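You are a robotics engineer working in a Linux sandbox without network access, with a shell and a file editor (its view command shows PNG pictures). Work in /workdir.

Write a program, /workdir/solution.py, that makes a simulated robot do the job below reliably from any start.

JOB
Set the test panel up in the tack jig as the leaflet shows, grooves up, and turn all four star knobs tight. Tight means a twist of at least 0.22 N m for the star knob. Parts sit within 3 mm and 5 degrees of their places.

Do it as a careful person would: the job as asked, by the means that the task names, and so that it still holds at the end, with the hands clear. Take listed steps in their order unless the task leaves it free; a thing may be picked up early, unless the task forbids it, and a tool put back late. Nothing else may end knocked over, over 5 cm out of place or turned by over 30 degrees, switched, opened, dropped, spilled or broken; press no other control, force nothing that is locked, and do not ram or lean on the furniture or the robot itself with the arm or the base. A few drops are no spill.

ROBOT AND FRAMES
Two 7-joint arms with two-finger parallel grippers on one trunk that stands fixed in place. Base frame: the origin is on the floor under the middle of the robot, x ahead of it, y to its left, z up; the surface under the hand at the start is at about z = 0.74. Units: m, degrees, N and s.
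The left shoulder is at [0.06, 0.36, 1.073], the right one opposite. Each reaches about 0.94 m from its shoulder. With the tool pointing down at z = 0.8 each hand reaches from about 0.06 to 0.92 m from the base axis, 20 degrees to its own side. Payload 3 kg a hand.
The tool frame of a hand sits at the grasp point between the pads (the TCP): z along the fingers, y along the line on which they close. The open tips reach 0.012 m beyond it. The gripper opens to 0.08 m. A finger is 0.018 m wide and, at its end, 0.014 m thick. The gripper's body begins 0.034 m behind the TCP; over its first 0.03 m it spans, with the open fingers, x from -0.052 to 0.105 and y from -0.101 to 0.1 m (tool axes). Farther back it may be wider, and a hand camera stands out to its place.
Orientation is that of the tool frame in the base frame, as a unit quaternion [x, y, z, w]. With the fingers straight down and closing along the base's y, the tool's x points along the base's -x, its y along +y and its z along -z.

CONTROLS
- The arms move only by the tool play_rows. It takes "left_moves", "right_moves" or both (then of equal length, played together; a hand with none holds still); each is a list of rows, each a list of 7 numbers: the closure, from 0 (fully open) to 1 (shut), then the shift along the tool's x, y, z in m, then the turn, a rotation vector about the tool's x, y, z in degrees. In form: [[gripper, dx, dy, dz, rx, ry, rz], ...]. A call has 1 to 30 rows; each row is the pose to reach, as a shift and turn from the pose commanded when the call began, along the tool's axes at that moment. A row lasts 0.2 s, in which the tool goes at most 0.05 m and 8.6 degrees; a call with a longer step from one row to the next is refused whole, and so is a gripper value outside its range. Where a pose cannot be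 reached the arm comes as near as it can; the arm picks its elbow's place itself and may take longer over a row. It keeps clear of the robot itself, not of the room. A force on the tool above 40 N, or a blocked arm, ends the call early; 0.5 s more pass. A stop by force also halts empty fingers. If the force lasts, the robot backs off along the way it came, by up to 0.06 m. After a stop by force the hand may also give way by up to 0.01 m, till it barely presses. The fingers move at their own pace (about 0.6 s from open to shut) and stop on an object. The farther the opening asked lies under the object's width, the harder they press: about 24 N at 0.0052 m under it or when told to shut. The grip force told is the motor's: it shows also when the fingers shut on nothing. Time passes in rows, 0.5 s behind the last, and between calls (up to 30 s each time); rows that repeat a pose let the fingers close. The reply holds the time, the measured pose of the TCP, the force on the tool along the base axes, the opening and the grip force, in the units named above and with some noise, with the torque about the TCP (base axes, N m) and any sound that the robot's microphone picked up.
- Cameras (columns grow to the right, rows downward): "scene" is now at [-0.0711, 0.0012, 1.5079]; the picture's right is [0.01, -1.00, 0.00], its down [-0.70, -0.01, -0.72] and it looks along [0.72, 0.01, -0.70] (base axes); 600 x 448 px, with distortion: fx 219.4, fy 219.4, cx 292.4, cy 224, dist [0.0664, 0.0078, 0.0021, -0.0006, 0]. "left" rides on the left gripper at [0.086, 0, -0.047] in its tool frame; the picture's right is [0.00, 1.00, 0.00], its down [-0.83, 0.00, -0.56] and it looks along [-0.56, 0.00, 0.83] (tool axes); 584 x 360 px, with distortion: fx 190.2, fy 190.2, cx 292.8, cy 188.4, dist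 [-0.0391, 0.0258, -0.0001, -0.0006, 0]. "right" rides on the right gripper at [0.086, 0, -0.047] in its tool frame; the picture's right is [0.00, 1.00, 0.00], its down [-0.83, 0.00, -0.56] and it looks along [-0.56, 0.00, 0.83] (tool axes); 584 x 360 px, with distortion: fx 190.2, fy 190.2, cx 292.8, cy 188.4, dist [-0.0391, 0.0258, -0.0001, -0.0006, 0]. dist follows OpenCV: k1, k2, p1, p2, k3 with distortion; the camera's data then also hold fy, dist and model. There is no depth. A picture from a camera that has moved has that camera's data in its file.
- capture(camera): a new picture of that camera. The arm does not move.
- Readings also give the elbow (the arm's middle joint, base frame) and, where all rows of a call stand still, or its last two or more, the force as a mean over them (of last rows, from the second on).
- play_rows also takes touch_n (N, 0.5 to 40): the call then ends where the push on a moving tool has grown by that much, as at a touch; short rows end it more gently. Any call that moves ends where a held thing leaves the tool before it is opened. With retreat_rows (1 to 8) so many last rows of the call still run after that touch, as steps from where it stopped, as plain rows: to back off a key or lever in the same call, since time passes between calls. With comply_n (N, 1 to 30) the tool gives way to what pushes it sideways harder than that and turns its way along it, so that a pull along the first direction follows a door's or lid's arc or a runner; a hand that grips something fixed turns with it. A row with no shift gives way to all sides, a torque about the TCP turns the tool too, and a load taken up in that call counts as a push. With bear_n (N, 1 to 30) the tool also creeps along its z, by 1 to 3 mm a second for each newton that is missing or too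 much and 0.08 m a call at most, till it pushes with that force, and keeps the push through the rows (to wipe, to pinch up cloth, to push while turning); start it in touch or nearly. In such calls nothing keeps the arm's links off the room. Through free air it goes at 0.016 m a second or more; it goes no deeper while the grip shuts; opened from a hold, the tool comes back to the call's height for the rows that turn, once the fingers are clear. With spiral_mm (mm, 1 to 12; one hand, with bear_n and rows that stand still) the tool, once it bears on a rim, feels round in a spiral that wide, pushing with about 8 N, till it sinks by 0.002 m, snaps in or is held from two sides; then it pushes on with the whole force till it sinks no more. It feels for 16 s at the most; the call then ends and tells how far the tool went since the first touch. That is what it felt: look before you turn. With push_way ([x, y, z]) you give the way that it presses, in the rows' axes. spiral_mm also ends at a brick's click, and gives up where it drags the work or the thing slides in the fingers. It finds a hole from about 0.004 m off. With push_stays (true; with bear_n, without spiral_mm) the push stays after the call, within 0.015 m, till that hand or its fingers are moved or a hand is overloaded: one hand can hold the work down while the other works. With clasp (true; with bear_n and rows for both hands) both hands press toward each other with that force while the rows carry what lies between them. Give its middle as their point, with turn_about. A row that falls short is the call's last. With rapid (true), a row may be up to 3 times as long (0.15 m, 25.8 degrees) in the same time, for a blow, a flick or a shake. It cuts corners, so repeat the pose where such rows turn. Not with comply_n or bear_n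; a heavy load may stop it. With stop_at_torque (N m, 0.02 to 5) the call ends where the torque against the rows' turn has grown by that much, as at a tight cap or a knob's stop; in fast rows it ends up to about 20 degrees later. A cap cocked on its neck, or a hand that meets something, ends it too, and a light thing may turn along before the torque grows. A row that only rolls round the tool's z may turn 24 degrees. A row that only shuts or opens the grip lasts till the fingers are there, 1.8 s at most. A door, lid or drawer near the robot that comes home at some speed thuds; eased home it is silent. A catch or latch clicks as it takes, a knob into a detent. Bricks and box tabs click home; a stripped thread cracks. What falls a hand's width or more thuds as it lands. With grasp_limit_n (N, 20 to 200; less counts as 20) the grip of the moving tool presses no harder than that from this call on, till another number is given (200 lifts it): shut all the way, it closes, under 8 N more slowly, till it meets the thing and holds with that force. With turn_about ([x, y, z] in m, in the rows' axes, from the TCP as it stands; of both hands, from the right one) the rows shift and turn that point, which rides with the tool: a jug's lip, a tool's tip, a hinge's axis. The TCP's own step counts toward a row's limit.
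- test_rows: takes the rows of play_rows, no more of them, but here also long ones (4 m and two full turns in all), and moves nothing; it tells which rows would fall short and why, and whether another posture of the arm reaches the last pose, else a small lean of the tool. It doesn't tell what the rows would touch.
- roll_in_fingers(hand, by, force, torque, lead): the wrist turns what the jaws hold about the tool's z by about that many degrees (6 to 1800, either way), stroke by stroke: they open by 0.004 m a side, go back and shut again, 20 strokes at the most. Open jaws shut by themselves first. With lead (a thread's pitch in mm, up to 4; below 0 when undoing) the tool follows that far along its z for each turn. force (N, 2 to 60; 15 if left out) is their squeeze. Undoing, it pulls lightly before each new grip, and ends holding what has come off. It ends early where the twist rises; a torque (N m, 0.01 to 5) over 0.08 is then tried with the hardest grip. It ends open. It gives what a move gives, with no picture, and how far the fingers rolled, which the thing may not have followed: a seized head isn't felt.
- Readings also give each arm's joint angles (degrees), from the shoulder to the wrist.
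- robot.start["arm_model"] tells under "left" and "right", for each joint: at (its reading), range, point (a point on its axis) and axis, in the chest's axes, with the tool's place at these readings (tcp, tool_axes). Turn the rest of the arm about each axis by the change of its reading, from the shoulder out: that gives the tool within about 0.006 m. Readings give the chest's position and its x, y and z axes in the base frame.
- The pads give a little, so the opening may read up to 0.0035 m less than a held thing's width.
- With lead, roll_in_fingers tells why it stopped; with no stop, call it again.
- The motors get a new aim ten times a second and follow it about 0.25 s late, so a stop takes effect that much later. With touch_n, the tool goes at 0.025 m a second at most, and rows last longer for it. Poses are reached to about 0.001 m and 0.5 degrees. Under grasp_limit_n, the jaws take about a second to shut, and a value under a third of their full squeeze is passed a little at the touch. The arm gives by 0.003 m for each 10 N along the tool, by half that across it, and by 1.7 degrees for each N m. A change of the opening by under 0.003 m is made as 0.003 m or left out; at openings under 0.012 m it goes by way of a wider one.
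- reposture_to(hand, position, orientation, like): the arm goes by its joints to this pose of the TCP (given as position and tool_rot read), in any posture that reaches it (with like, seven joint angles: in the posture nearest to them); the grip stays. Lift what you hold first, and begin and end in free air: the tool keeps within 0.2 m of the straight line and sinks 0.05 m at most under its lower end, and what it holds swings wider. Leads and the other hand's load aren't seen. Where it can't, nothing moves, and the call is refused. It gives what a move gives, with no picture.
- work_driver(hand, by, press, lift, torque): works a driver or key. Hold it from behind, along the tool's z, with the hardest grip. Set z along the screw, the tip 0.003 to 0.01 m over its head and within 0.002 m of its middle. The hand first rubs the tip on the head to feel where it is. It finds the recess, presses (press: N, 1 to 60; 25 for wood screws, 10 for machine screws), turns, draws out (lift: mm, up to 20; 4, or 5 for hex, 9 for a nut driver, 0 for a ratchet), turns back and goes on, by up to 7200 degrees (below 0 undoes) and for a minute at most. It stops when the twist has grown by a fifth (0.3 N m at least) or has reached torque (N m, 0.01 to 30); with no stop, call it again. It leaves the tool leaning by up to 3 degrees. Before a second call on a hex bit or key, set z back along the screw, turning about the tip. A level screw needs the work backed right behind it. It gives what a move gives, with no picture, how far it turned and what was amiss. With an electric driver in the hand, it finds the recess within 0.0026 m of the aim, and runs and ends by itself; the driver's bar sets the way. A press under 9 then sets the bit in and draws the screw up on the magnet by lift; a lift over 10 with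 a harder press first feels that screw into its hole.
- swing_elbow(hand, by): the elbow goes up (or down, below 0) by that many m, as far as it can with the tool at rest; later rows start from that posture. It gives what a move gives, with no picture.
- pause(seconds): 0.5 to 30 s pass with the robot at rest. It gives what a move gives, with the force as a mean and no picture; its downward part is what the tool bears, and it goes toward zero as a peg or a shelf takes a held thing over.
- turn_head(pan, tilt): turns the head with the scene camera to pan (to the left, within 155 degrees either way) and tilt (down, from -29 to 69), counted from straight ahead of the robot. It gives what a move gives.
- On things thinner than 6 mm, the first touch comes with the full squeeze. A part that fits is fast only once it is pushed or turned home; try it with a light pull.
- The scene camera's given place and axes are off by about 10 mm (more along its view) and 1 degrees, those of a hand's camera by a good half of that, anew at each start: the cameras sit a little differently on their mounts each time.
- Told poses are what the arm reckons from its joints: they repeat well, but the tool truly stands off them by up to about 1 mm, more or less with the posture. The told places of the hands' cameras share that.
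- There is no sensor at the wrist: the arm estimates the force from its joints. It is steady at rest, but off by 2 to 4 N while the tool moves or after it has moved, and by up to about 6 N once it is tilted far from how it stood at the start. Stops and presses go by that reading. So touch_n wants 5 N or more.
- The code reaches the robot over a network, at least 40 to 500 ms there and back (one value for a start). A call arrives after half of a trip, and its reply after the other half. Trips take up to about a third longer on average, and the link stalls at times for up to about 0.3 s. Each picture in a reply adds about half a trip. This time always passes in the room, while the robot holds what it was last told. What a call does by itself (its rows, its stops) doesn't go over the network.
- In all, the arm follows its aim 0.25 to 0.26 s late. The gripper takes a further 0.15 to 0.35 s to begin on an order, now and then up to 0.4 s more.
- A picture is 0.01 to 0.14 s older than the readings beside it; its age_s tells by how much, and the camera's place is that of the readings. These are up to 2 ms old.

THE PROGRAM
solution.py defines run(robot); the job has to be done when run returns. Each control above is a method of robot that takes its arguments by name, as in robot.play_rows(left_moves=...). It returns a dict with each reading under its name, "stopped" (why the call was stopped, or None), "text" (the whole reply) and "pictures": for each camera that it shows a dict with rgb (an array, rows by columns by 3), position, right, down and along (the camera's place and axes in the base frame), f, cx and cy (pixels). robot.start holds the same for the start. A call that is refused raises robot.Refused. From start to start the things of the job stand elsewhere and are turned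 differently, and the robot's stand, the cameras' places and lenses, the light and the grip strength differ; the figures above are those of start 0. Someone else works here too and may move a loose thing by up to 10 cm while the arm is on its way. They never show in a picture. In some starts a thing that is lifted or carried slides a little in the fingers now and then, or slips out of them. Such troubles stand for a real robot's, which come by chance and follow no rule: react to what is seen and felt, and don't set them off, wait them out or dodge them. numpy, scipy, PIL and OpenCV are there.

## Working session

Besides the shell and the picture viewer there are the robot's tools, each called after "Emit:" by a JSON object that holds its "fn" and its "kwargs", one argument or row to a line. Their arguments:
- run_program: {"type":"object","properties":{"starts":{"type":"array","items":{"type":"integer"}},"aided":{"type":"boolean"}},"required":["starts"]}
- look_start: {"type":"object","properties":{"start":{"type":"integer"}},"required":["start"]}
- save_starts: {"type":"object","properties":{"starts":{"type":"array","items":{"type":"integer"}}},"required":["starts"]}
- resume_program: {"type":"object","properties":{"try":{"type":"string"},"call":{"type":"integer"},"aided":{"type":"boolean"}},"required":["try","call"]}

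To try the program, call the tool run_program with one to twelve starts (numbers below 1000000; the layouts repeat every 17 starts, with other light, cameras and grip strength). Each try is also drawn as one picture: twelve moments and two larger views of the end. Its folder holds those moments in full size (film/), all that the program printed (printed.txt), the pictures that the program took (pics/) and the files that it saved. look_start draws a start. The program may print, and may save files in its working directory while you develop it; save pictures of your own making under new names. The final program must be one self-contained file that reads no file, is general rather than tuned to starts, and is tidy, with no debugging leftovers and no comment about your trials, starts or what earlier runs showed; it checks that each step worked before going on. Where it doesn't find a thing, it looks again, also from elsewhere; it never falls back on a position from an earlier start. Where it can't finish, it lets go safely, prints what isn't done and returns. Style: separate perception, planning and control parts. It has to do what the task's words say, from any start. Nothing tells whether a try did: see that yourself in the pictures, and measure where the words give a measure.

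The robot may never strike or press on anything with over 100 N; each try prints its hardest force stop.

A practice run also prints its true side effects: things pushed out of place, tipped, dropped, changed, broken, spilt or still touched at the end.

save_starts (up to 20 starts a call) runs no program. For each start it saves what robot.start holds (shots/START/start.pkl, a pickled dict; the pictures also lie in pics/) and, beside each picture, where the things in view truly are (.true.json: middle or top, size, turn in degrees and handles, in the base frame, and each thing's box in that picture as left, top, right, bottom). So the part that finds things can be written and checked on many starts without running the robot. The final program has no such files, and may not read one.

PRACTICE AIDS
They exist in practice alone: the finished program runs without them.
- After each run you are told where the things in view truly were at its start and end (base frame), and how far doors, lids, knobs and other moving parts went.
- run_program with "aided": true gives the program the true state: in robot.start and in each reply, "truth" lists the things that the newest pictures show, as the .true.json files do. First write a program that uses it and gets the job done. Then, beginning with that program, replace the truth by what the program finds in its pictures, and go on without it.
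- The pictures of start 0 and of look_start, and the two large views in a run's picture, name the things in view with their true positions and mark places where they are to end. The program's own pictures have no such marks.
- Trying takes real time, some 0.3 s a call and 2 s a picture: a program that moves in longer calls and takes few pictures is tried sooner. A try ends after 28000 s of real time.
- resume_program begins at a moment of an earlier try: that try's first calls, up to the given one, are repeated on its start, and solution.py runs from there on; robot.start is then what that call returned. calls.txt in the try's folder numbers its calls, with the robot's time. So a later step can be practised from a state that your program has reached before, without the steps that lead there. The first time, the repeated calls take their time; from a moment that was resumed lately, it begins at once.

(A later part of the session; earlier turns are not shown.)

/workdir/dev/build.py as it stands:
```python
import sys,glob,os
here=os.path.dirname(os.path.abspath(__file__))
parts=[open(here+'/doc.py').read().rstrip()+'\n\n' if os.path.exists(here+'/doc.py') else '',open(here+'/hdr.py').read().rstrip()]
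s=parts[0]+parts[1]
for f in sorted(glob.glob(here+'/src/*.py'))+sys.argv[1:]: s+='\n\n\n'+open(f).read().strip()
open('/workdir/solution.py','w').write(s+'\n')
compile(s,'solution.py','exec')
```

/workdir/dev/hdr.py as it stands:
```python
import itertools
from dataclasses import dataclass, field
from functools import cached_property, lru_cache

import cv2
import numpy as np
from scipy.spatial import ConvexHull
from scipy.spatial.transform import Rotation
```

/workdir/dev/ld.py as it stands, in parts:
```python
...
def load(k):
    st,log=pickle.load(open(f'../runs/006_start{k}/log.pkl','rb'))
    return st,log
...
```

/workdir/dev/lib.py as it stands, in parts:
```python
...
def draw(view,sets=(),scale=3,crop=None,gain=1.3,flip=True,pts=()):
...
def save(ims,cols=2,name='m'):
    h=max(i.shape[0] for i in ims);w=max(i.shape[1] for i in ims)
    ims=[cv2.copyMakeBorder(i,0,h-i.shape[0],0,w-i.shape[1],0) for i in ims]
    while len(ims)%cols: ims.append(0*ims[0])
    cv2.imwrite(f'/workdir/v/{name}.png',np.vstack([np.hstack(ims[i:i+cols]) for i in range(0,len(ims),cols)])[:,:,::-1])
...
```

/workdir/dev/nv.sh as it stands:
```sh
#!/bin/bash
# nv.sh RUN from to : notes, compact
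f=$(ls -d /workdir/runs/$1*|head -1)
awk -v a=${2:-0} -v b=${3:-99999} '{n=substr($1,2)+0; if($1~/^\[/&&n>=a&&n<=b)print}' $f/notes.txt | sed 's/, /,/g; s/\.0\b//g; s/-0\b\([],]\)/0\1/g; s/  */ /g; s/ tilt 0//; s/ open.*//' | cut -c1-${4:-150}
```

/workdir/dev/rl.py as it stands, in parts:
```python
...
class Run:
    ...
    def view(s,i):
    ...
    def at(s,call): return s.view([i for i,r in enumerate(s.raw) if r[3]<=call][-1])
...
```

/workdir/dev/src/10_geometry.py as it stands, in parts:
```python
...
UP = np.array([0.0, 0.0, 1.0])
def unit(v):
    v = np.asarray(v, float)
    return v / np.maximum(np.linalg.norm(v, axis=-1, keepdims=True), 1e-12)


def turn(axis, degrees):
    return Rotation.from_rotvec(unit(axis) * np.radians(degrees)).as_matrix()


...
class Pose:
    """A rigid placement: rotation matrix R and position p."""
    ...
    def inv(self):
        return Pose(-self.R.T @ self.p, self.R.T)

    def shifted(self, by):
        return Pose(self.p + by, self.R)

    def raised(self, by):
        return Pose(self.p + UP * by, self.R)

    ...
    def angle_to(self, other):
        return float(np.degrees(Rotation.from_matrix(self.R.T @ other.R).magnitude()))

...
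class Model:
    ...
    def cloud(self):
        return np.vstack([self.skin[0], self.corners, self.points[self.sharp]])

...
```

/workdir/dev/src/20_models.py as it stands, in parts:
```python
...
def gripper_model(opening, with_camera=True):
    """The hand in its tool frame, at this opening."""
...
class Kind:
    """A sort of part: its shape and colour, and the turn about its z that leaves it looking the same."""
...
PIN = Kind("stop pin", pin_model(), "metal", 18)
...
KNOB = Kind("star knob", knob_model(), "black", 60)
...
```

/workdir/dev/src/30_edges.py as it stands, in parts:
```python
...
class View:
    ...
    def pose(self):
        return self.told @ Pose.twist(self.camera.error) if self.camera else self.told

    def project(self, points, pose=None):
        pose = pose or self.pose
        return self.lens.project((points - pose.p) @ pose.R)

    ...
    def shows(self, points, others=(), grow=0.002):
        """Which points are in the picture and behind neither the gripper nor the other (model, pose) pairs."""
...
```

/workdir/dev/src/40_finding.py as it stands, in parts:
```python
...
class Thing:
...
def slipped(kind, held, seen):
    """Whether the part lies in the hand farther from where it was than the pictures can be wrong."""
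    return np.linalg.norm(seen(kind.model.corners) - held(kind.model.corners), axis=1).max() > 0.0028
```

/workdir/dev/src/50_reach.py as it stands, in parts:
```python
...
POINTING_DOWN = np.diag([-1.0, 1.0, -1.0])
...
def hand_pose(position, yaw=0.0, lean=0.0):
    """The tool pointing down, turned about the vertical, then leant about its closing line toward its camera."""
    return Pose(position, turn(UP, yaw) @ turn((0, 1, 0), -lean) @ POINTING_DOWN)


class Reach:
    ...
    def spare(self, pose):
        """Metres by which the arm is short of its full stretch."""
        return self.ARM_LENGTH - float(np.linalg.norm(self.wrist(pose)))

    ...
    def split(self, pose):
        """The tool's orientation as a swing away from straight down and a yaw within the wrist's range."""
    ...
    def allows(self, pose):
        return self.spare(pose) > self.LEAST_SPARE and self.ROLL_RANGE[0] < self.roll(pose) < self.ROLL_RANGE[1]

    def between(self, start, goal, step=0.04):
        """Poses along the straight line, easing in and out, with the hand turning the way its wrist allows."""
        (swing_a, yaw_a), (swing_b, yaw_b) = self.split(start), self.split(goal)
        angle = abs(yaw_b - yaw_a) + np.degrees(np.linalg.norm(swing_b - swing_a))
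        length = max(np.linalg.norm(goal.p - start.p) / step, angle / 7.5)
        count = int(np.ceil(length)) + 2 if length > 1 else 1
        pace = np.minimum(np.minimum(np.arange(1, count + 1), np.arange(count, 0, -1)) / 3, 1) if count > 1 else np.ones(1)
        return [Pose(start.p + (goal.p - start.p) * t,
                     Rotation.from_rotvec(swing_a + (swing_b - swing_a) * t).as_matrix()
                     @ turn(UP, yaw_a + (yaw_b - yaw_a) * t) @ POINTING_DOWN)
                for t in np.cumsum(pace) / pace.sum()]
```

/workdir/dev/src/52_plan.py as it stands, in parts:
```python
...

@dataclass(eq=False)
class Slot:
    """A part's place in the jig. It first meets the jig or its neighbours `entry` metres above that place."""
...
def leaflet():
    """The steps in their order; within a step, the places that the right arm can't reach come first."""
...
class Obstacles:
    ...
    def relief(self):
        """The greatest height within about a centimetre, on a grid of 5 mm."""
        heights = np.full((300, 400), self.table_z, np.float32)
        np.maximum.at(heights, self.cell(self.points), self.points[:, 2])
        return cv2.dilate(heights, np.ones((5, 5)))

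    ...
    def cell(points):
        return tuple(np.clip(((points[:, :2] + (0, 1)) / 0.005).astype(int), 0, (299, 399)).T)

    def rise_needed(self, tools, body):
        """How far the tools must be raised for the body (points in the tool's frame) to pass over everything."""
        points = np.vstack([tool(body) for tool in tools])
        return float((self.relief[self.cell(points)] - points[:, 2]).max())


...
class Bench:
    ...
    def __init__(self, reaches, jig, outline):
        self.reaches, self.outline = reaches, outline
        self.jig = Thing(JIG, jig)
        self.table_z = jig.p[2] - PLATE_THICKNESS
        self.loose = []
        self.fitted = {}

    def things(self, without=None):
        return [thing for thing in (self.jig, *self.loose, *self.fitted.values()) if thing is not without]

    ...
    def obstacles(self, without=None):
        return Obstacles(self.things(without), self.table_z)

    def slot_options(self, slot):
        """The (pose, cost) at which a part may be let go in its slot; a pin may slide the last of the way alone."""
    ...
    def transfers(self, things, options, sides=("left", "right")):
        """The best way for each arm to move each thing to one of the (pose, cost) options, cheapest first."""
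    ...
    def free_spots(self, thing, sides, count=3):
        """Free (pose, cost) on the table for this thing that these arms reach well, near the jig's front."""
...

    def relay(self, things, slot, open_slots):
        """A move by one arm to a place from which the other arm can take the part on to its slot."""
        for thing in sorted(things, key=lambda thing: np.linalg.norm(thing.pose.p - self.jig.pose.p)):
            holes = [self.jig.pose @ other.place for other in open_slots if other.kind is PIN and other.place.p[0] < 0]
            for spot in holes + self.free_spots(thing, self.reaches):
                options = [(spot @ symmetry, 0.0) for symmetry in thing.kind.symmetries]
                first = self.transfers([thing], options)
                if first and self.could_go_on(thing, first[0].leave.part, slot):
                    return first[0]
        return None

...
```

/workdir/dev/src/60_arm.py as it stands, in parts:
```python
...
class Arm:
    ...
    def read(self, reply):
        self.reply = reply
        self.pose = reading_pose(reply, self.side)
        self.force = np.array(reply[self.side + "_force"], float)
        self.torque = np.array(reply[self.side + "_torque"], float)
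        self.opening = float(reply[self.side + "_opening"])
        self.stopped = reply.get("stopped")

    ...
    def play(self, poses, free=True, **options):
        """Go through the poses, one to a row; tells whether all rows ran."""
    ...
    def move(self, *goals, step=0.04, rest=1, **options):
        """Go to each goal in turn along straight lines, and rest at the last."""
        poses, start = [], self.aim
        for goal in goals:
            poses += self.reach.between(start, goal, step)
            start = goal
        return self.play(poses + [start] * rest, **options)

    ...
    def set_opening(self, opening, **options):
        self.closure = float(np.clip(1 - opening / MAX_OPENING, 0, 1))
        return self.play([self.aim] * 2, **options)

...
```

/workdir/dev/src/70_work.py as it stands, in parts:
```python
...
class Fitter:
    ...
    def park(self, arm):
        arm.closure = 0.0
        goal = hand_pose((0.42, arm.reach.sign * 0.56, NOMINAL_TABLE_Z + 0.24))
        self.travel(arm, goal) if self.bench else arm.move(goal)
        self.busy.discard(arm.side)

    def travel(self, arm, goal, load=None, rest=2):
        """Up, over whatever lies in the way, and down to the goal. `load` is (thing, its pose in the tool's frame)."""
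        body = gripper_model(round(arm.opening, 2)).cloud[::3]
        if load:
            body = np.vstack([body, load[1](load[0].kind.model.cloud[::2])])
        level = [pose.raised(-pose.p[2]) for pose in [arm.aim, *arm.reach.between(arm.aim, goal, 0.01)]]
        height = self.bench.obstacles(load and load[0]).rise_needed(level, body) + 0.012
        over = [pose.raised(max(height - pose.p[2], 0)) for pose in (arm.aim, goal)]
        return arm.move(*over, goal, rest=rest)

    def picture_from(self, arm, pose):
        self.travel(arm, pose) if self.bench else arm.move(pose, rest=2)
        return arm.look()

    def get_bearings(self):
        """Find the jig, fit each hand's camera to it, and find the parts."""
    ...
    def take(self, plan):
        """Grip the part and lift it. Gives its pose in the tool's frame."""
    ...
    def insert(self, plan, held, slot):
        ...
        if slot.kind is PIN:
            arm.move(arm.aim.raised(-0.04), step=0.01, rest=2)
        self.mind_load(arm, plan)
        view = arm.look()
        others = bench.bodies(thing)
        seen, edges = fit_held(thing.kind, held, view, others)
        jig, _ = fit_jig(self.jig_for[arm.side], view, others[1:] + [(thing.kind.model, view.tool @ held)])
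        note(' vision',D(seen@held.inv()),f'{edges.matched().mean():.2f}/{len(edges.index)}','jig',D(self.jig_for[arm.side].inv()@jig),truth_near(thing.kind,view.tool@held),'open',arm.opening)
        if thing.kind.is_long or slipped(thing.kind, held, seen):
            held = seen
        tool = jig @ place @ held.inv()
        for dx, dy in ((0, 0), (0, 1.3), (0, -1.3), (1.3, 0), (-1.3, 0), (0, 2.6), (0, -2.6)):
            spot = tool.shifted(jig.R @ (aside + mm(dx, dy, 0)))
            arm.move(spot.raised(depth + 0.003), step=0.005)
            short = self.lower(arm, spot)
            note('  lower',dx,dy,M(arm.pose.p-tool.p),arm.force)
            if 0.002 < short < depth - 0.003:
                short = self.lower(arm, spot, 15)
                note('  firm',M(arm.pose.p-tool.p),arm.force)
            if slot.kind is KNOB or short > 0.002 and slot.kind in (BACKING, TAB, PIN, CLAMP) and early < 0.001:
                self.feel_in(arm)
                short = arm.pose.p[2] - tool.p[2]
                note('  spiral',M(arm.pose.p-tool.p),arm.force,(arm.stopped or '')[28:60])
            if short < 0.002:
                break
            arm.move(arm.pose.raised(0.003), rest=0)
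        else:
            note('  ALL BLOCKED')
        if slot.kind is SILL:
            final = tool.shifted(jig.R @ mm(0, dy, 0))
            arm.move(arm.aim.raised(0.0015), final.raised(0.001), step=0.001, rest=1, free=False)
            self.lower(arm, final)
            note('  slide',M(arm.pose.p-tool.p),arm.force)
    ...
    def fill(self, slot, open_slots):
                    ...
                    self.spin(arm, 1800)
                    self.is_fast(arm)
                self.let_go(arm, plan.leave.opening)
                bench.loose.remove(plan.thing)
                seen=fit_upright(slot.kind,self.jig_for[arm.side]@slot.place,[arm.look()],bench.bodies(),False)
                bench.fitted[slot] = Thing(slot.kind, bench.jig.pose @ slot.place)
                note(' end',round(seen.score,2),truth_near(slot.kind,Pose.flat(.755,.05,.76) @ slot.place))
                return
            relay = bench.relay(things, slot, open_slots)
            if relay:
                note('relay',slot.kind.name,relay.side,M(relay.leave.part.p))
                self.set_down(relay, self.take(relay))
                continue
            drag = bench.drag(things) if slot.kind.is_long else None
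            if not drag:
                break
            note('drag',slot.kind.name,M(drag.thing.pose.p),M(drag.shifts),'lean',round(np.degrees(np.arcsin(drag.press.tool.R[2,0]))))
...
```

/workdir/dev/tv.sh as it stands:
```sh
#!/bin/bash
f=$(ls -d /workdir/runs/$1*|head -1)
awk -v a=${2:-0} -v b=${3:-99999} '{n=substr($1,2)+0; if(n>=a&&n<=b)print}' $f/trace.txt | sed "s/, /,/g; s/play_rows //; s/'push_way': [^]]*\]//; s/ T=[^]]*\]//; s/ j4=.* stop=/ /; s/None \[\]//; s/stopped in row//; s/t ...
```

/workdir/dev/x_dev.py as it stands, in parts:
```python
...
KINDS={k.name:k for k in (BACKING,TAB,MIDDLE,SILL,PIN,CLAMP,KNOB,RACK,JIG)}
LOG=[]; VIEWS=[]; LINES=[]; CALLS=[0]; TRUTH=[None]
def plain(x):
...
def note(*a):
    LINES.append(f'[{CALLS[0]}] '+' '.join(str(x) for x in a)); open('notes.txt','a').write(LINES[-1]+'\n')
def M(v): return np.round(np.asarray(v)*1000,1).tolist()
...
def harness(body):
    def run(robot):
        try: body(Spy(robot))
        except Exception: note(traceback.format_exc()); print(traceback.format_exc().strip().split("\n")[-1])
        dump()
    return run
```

```bash
cd /workdir/dev
python - <<'E'
s=open('src/52_plan.py').read()
a=s.index('    def rise_needed(self, tools, body):'); b=s.index('@dataclass(eq=False)\nclass Stand:')
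s=s[:a]+'''    def route(self, reach, start, goal, body, detours=()):
        """Waypoints of the lowest way, straight or by one of the detours, on which the body clears everything."""
        straight = [start, *reach.between(start, goal, 0.008)]
        count = len(straight)
        shares = np.linalg.norm([tool.p - start.p for tool in straight], axis=1) / max(np.linalg.norm(goal.p - start.p), 1e-6)
        turned = np.array([body @ tool.R.T for tool in straight])
        ways = []
        for via in [None, *detours] if count > 12 else [None]:
            spots, bend = np.array([tool.p for tool in straight]), 0
            if via is not None:
                first, second = (np.linalg.norm(via[:2] - end.p[:2]) for end in (start, goal))
                bend = int(np.clip(np.searchsorted(shares, first / (first + second)), 1, count - 2))
                for k in (0, 1):
                    spots[:, k] = np.interp(shares, (0, shares[bend], 1), (start.p[k], via[k], goal.p[k]))
            points = turned + spots[:, None] * (1, 1, 0)
            needed = (self.relief[self.cell(points.reshape(-1, 3))].reshape(count, -1) - points[..., 2]).max(1) + 0.012
            heights = np.maximum(needed, spots[:, 2])
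            progress = np.array([start.angle_to(tool) for tool in straight]).clip(0) * 0 + np.arange(count) if shares[-1] < 0.5 else shares
            corners = sorted({bend, *taut_string(progress, heights)})
            heights = np.interp(progress, progress[taut_string(progress, heights)], heights[taut_string(progress, heights)])
            tools = [Pose((*spots[i, :2], heights[i]), straight[i].R) for i in corners]
            if via is None or all(reach.allows(tool) for tool in tools):
                steps = np.linalg.norm(np.diff(spots, axis=0), axis=1)
                drop = heights + turned[..., 2].min(1) - self.table_z
                ways.append((steps @ (drop[1:] + 0.02) + 0.04 * (2 * heights.max() - start.p[2] - goal.p[2]), tools))
        return min(ways, key=lambda way: way[0])[1]


def taut_string(xs, ys):
    """The indices of the points that a string drawn tight over all of them touches."""
    touched = []
    for i in range(len(xs)):
        while len(touched) > 1 and np.interp(xs[touched[-1]], (xs[touched[-2]], xs[i]), (ys[touched[-2]], ys[i])) > ys[touched[-1]] - 1e-6:
            touched.pop()
        touched.append(i)
    return touched


'''+s[b:]
open('src/52_plan.py','w').write(s)
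E
python - <<'E'
from rl import *
R=Run('014_start6'); n=len(R.raw); print(n)
R2=Run('014_start2')
ims=[]
for r,i,p in ((R,n-1,(0.563,0.107,0.751)),(R,n-3,(0.563,0.107,0.751)),(R,n-2,(0.935,0.101,0.751))):
    for j in range(n-1,n-14,-1):
        v=r.view(j)
        if v.shows(np.array([p])).all() and np.linalg.norm(v.pose.p-p)<.25 and len(ims)<8 and (j,p) not in [x[1] for x in ims]:
            u=v.project(np.array([p]))[0]; ims.append((draw(v,scale=3,crop=(max(u[0]-50,0),max(u[1]-40,0),u[0]+50,u[1]+40)),(j,p))); break
v=R2.at(447); u=v.project(np.array([(0.767,0.134,0.81)]))[0]; ims.append((draw(v,scale=3,crop=(u[0]-50,u[1]-40,u[0]+50,u[1]+40)),0))
save([i[0] for i in ims],4)
E
```

```text
73
```

View /workdir/v/m.png

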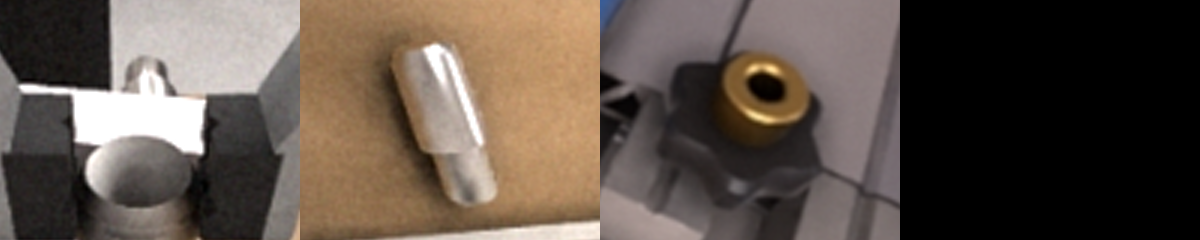

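```bash
cd /workdir/dev; python - <<'E'
s=open('src/50_reach.py').read()
a=s.index('    def between(self')
s=s[:a]+'''    def blend(self, start, goal, shares):
        """Poses at these shares of the straight way, with the hand turning the way its wrist allows."""
        (swing_a, yaw_a), (swing_b, yaw_b) = self.split(start), self.split(goal)
        return [Pose(start.p + (goal.p - start.p) * t,
                     Rotation.from_rotvec(swing_a + (swing_b - swing_a) * t).as_matrix()
                     @ turn(UP, yaw_a + (yaw_b - yaw_a) * t) @ POINTING_DOWN) for t in shares]

    def turning(self, start, goal):
        (swing_a, yaw_a), (swing_b, yaw_b) = self.split(start), self.split(goal)
        return abs(yaw_b - yaw_a) + np.degrees(np.linalg.norm(swing_b - swing_a))

    def between(self, start, goal, step=0.04):
        """The rows of the straight way, easing in and out."""
        length = max(np.linalg.norm(goal.p - start.p) / step, self.turning(start, goal) / 7.5)
        count = int(np.ceil(length)) + 2 if length > 1 else 1
        pace = np.minimum(np.minimum(np.arange(1, count + 1), np.arange(count, 0, -1)) / 3, 1)
        return self.blend(start, goal, np.cumsum(pace) / pace.sum())
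'''
open('src/50_reach.py','w').write(s)
s=open('src/52_plan.py').read()
a=s.index('    def route(self'); b=s.index('def taut_string')
s=s[:a]+'''    def route(self, reach, start, goal, body, detours=()):
        """Waypoints of the lowest way, straight or by one of the detours, on which the body clears everything."""
        count = int(np.linalg.norm(goal.p - start.p) / 0.007 + reach.turning(start, goal) / 5) + 3
        shares = np.linspace(0, 1, count)
        straight = reach.blend(start, goal, shares)
        turned = np.array([body @ tool.R.T for tool in straight])
        ways = []
        for via in [(start.p + goal.p) / 2, *detours]:
            first, second = (np.linalg.norm(via[:2] - end.p[:2]) + 1e-6 for end in (start, goal))
            bend = int(np.clip(round(count * first / (first + second)), 1, count - 2))
            spots = np.column_stack([np.interp(shares, shares[[0, bend, -1]], (start.p[k], via[k], goal.p[k])) for k in (0, 1)])
            below = self.relief[self.cell((turned[..., :2] + spots[:, None]).reshape(-1, 2))].reshape(count, -1)
            heights = np.maximum((below - turned[..., 2]).max(1) + 0.012, [tool.p[2] for tool in straight])
            corners = taut_string(shares, heights)
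            heights = np.interp(shares, shares[corners], heights[corners])
            tools = [Pose((*spots[i], heights[i]), straight[i].R) for i in sorted({*corners, bend if ways else 0})]
            if not ways or all(reach.allows(tool) for tool in tools):
                fall = heights + turned[..., 2].min(1) - self.table_z
                ways.append((fall.mean() * (first + second + 0.1) + 0.1 * fall.max() + 0.01 * bool(ways) * (first + second), tools))
        return min(ways, key=lambda way: way[0])[1]


'''+s[b:]
s=s.replace('''            holes = [self.jig.pose @ other.place for other in open_slots if other.kind is PIN and other.place.p[0] < 0]
            for spot in holes + self.free_spots(thing, self.reaches):''','''            for spot in self.free_spots(thing, self.reaches):''').replace("def relay(self, things, slot, open_slots)","def relay(self, things, slot)")
open('src/52_plan.py','w').write(s)
s=open('src/70_work.py').read()
a=s.index('        level = [pose.raised'); b=s.index('    def picture_from')
s=s[:a]+'''        detours = self.bench.detours if load else ()
        return arm.move(*self.bench.obstacles(load and load[0]).route(arm.reach, arm.aim, goal, body, detours), goal, rest=rest)

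'''+s[b:]
s=s.replace("bench.relay(things, slot, open_slots)","bench.relay(things, slot)")
s=s.replace("if thing.kind.is_long or slipped(thing.kind, held, seen):\n            held = seen","if thing.kind.is_long:\n            held = seen.shifted((0,0,held.p[2]-seen.p[2]))")
s=s.replace("if short < 0.002:\n                break","if short < max(0.0025,depth/3):\n                break")
s=s.replace("if slot.kind is KNOB or short > 0.002 and","if short > 0.0025 and")
open('src/70_work.py','w').write(s)
s=open('src/52_plan.py').read()
s=s.replace('''        self.fitted = {}
''','''        self.fitted = {}
        self.detours = jig([(x, y, 0) for x, y in itertools.product((-0.15, -0.1, 0, 0.1), (-0.16, -0.05, 0, 0.05, 0.16))
                            if x == -0.15 or abs(y) > 0.1])
''')
open('src/52_plan.py','w').write(s)
E
cat > x_exp.py <<'E'
# dataset of deliberate drops
def drop_one(F,slot,rng,where):
    B=F.bench; things=[t for t in B.loose if t.kind is slot.kind]
    plans=B.transfers(things,B.slot_options(slot))
    if not plans: return
    plan=plans[0]; arm=F.arms[plan.side]; held=F.take(plan); thing=plan.thing
    goal=(plan.leave.part@held.inv()).raised(slot.entry+0.01)
    body=np.vstack([gripper_model(round(arm.opening,2)).cloud[::3],held(thing.kind.model.cloud[::2])])
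    way=B.obstacles(thing).route(arm.reach,arm.aim,goal,body,B.detours)
    rows=[];a=arm.aim
    for g in way+[goal]: rows+=arm.reach.between(a,g); a=g
    note('route',slot.kind.name,slot.name,[np.round(M(B.jig.pose.inv()((w@held).p))).tolist() for w in way],len(rows))
    k=int(len(rows)*where); rows=rows[:k+3]
    k0=max(len(rows)-8,0)
    if k0: arm.play(rows[:k0],free=False)
    back=arm.aim.inv(); rr=[]
    for i,p in enumerate(rows[k0:]):
        st=back@p; rr.append([1.0 if i<len(rows)-k0-4 else 0.2,*st.p.tolist(),*Rotation.from_matrix(st.R).as_rotvec(degrees=True).tolist()])
    arm.read(F.robot.play_rows(**{arm.side+'_moves':rr})); arm.aim=arm.pose
    arm.set_opening(0.08); B.loose.remove(thing)
    last=arm.pose@held; spot=last(thing.kind.middle)
    views=[]; az=np.degrees(np.arctan2(*(spot-arm.reach.shoulder)[1::-1])); s=arm.reach.sign
    for yaw,lean,back in ((0,10,0.0),(-s*180,-20,0.02),(-s*90,0,0.0),(s*70,0,0.0)):
        p=hand_pose((spot[0],spot[1],B.table_z+0.135),az+yaw,lean); out=unit((spot-arm.reach.shoulder)*(1,1,0))
        while arm.reach.spare(p)<0.02: p=p.shifted(-out*0.01)
        if arm.reach.allows(p): views.append(F.picture_from(arm,p))
    tr=[t for t in TRUTH[0] if t['name']==thing.kind.name and not any(np.linalg.norm(o.centre-t['centre'])<0.008 for o in B.things())]
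    LOG.append(('drop',CALLS[0],plain([thing.kind,last,views,B.things(),B.table_z]),{},None,tr))
    note('drop',slot.kind.name,M(last.p),[(t['centre'],t['yaw'],t['tilt'],t['foot_top_z']) for t in tr])
    if tr:
        t=min(tr,key=lambda t:np.linalg.norm(t['centre']-spot)); R=turn(UP,t['yaw']+90)@turn((0,1,0) if thing.kind.is_long else (1,0,0),t['tilt'])
        B.loose.append(Thing(DUMMY[thing.kind],Pose(t['centre']-R@thing.kind.middle,R)))
DUMMY={k:Kind(k.name,k.model,k.colour,k.period) for k in KINDS.values()}
def main(robot):
    steps=leaflet(); F=Fitter(robot); F.get_bearings(); B=F.bench
    seed=int(abs(robot.start['left_position'][0])*1e4); rng=np.random.default_rng(seed)
    level=[0,0,2,4,4,4][seed%6]; note('level',level)
    try:
        for step in steps[:level]:
            for slot in step: F.fill(slot,[])
    except Exception as e: note('fill failed',e)
    todo=[s for st in steps[level:] for s in st]
    order=[s for s in todo if not s.kind.is_long][::-1]; rng.shuffle(order)
    longs=[s for s in todo if s.kind.is_long]; rng.shuffle(longs)
    for slot in order[:8]+longs[:3]:
        try: drop_one(F,slot,rng,rng.uniform(0.3,1.0))
        except Setback as e: note('setback',e)
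    for a in F.arms.values(): F.park(a)
run=harness(main)
E
python build.py x_dev.py x_exp.py; python - <<'E'
import pickle
for k in range(17):
    s=pickle.load(open(f'/workdir/shots/{k}/start.pkl','rb')); print(k,[0,0,2,4,4,4][int(abs(s['left_position'][0])*1e4)%6],end='; ')
print(s['arm_model']['left']['range'])
E
```

```text
0 0; 1 4; 2 2; 3 4; 4 0; 5 4; 6 0; 7 0; 8 4; 9 0; 10 0; 11 0; 12 0; 13 4; 14 2; 15 4; 16 0; [[-164.0, 164.0], [-99.0, 99.0], [-164.0, 164.0], [6.0, 174.0], [-164.0, 164.0], [-33.0, 179.0], [-209.0, 119.0]]
```

```bash
cd /workdir/dev; ls -la . src; wc -l src/*.py hdr.py x_*.py
```

```text
.:
total 116
drwxr-xr-x 3 agent agent 4096 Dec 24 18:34 .
drwxr-xr-x 8 agent agent 4096 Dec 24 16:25 ..
-rw-r--r-- 1 agent agent 1839 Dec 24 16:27 base.py
-rw-r--r-- 1 agent agent  391 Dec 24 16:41 build.py
-rw-r--r-- 1 agent agent 4969 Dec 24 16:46 cal.pkl
-rw-r--r-- 1 agent agent 1305 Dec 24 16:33 cal0.py
-rw-r--r-- 1 agent agent 3221 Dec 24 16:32 fitjig.py
-rw-r--r-- 1 agent agent 2114 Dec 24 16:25 geo.py
-rw-r--r-- 1 agent agent  220 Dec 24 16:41 hdr.py
-rw-r--r-- 1 agent agent 1090 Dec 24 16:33 jig0.pkl
-rw-r--r-- 1 agent agent  747 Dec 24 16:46 ld.py
-rw-r--r-- 1 agent agent 2112 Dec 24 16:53 lib.py
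-rw-r--r-- 1 agent agent  800 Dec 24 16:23 mont.py
-rwxr-xr-x 1 agent agent  293 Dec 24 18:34 nv.sh
-rw-r--r-- 1 agent agent 1612 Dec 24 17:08 rl.py
drwxr-xr-x 2 agent agent 4096 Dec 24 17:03 src
-rw-r--r-- 1 agent agent 1459 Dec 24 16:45 t_cal.py
-rw-r--r-- 1 agent agent 1662 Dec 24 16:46 t_col.py
-rw-r--r-- 1 agent agent 1080 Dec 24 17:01 t_dbg.py
-rw-r--r-- 1 agent agent 1524 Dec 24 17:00 t_find.py
-rw-r--r-- 1 agent agent  604 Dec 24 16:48 t_mask.py
-rw-r--r-- 1 agent agent 1338 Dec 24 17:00 t_plan.py
-rw-r--r-- 1 agent agent  817 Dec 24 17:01 t_roll.py
-rwxr-xr-x 1 agent agent  350 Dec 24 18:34 tv.sh
-rw-r--r-- 1 agent agent 1199 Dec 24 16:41 x_collect.py
-rw-r--r-- 1 agent agent 4762 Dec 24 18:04 x_dev.py
-rw-r--r-- 1 agent agent 3044 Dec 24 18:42 x_exp.py

src:
total 100
drwxr-xr-x 2 agent agent  4096 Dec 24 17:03 .
drwxr-xr-x 3 agent agent  4096 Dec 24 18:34 ..
-rw-r--r-- 1 agent agent  9730 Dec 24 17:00 10_geometry.py
-rw-r--r-- 1 agent agent  5211 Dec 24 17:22 20_models.py
-rw-r--r-- 1 agent agent 10226 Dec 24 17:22 30_edges.py
-rw-r--r-- 1 agent agent 12743 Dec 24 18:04 40_finding.py
-rw-r--r-- 1 agent agent  3534 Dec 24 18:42 50_reach.py
-rw-r--r-- 1 agent agent 16661 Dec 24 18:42 52_plan.py
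-rw-r--r-- 1 agent agent  3677 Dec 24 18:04 60_arm.py
-rw-r--r-- 1 agent agent 15587 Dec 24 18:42 70_work.py
  227 src/10_geometry.py
  131 src/20_models.py
  202 src/30_edges.py
  256 src/40_finding.py
   73 src/50_reach.py
  322 src/52_plan.py
   76 src/60_arm.py
  299 src/70_work.py
    8 hdr.py
   24 x_collect.py
   84 x_dev.py
   49 x_exp.py
 1751 total
```

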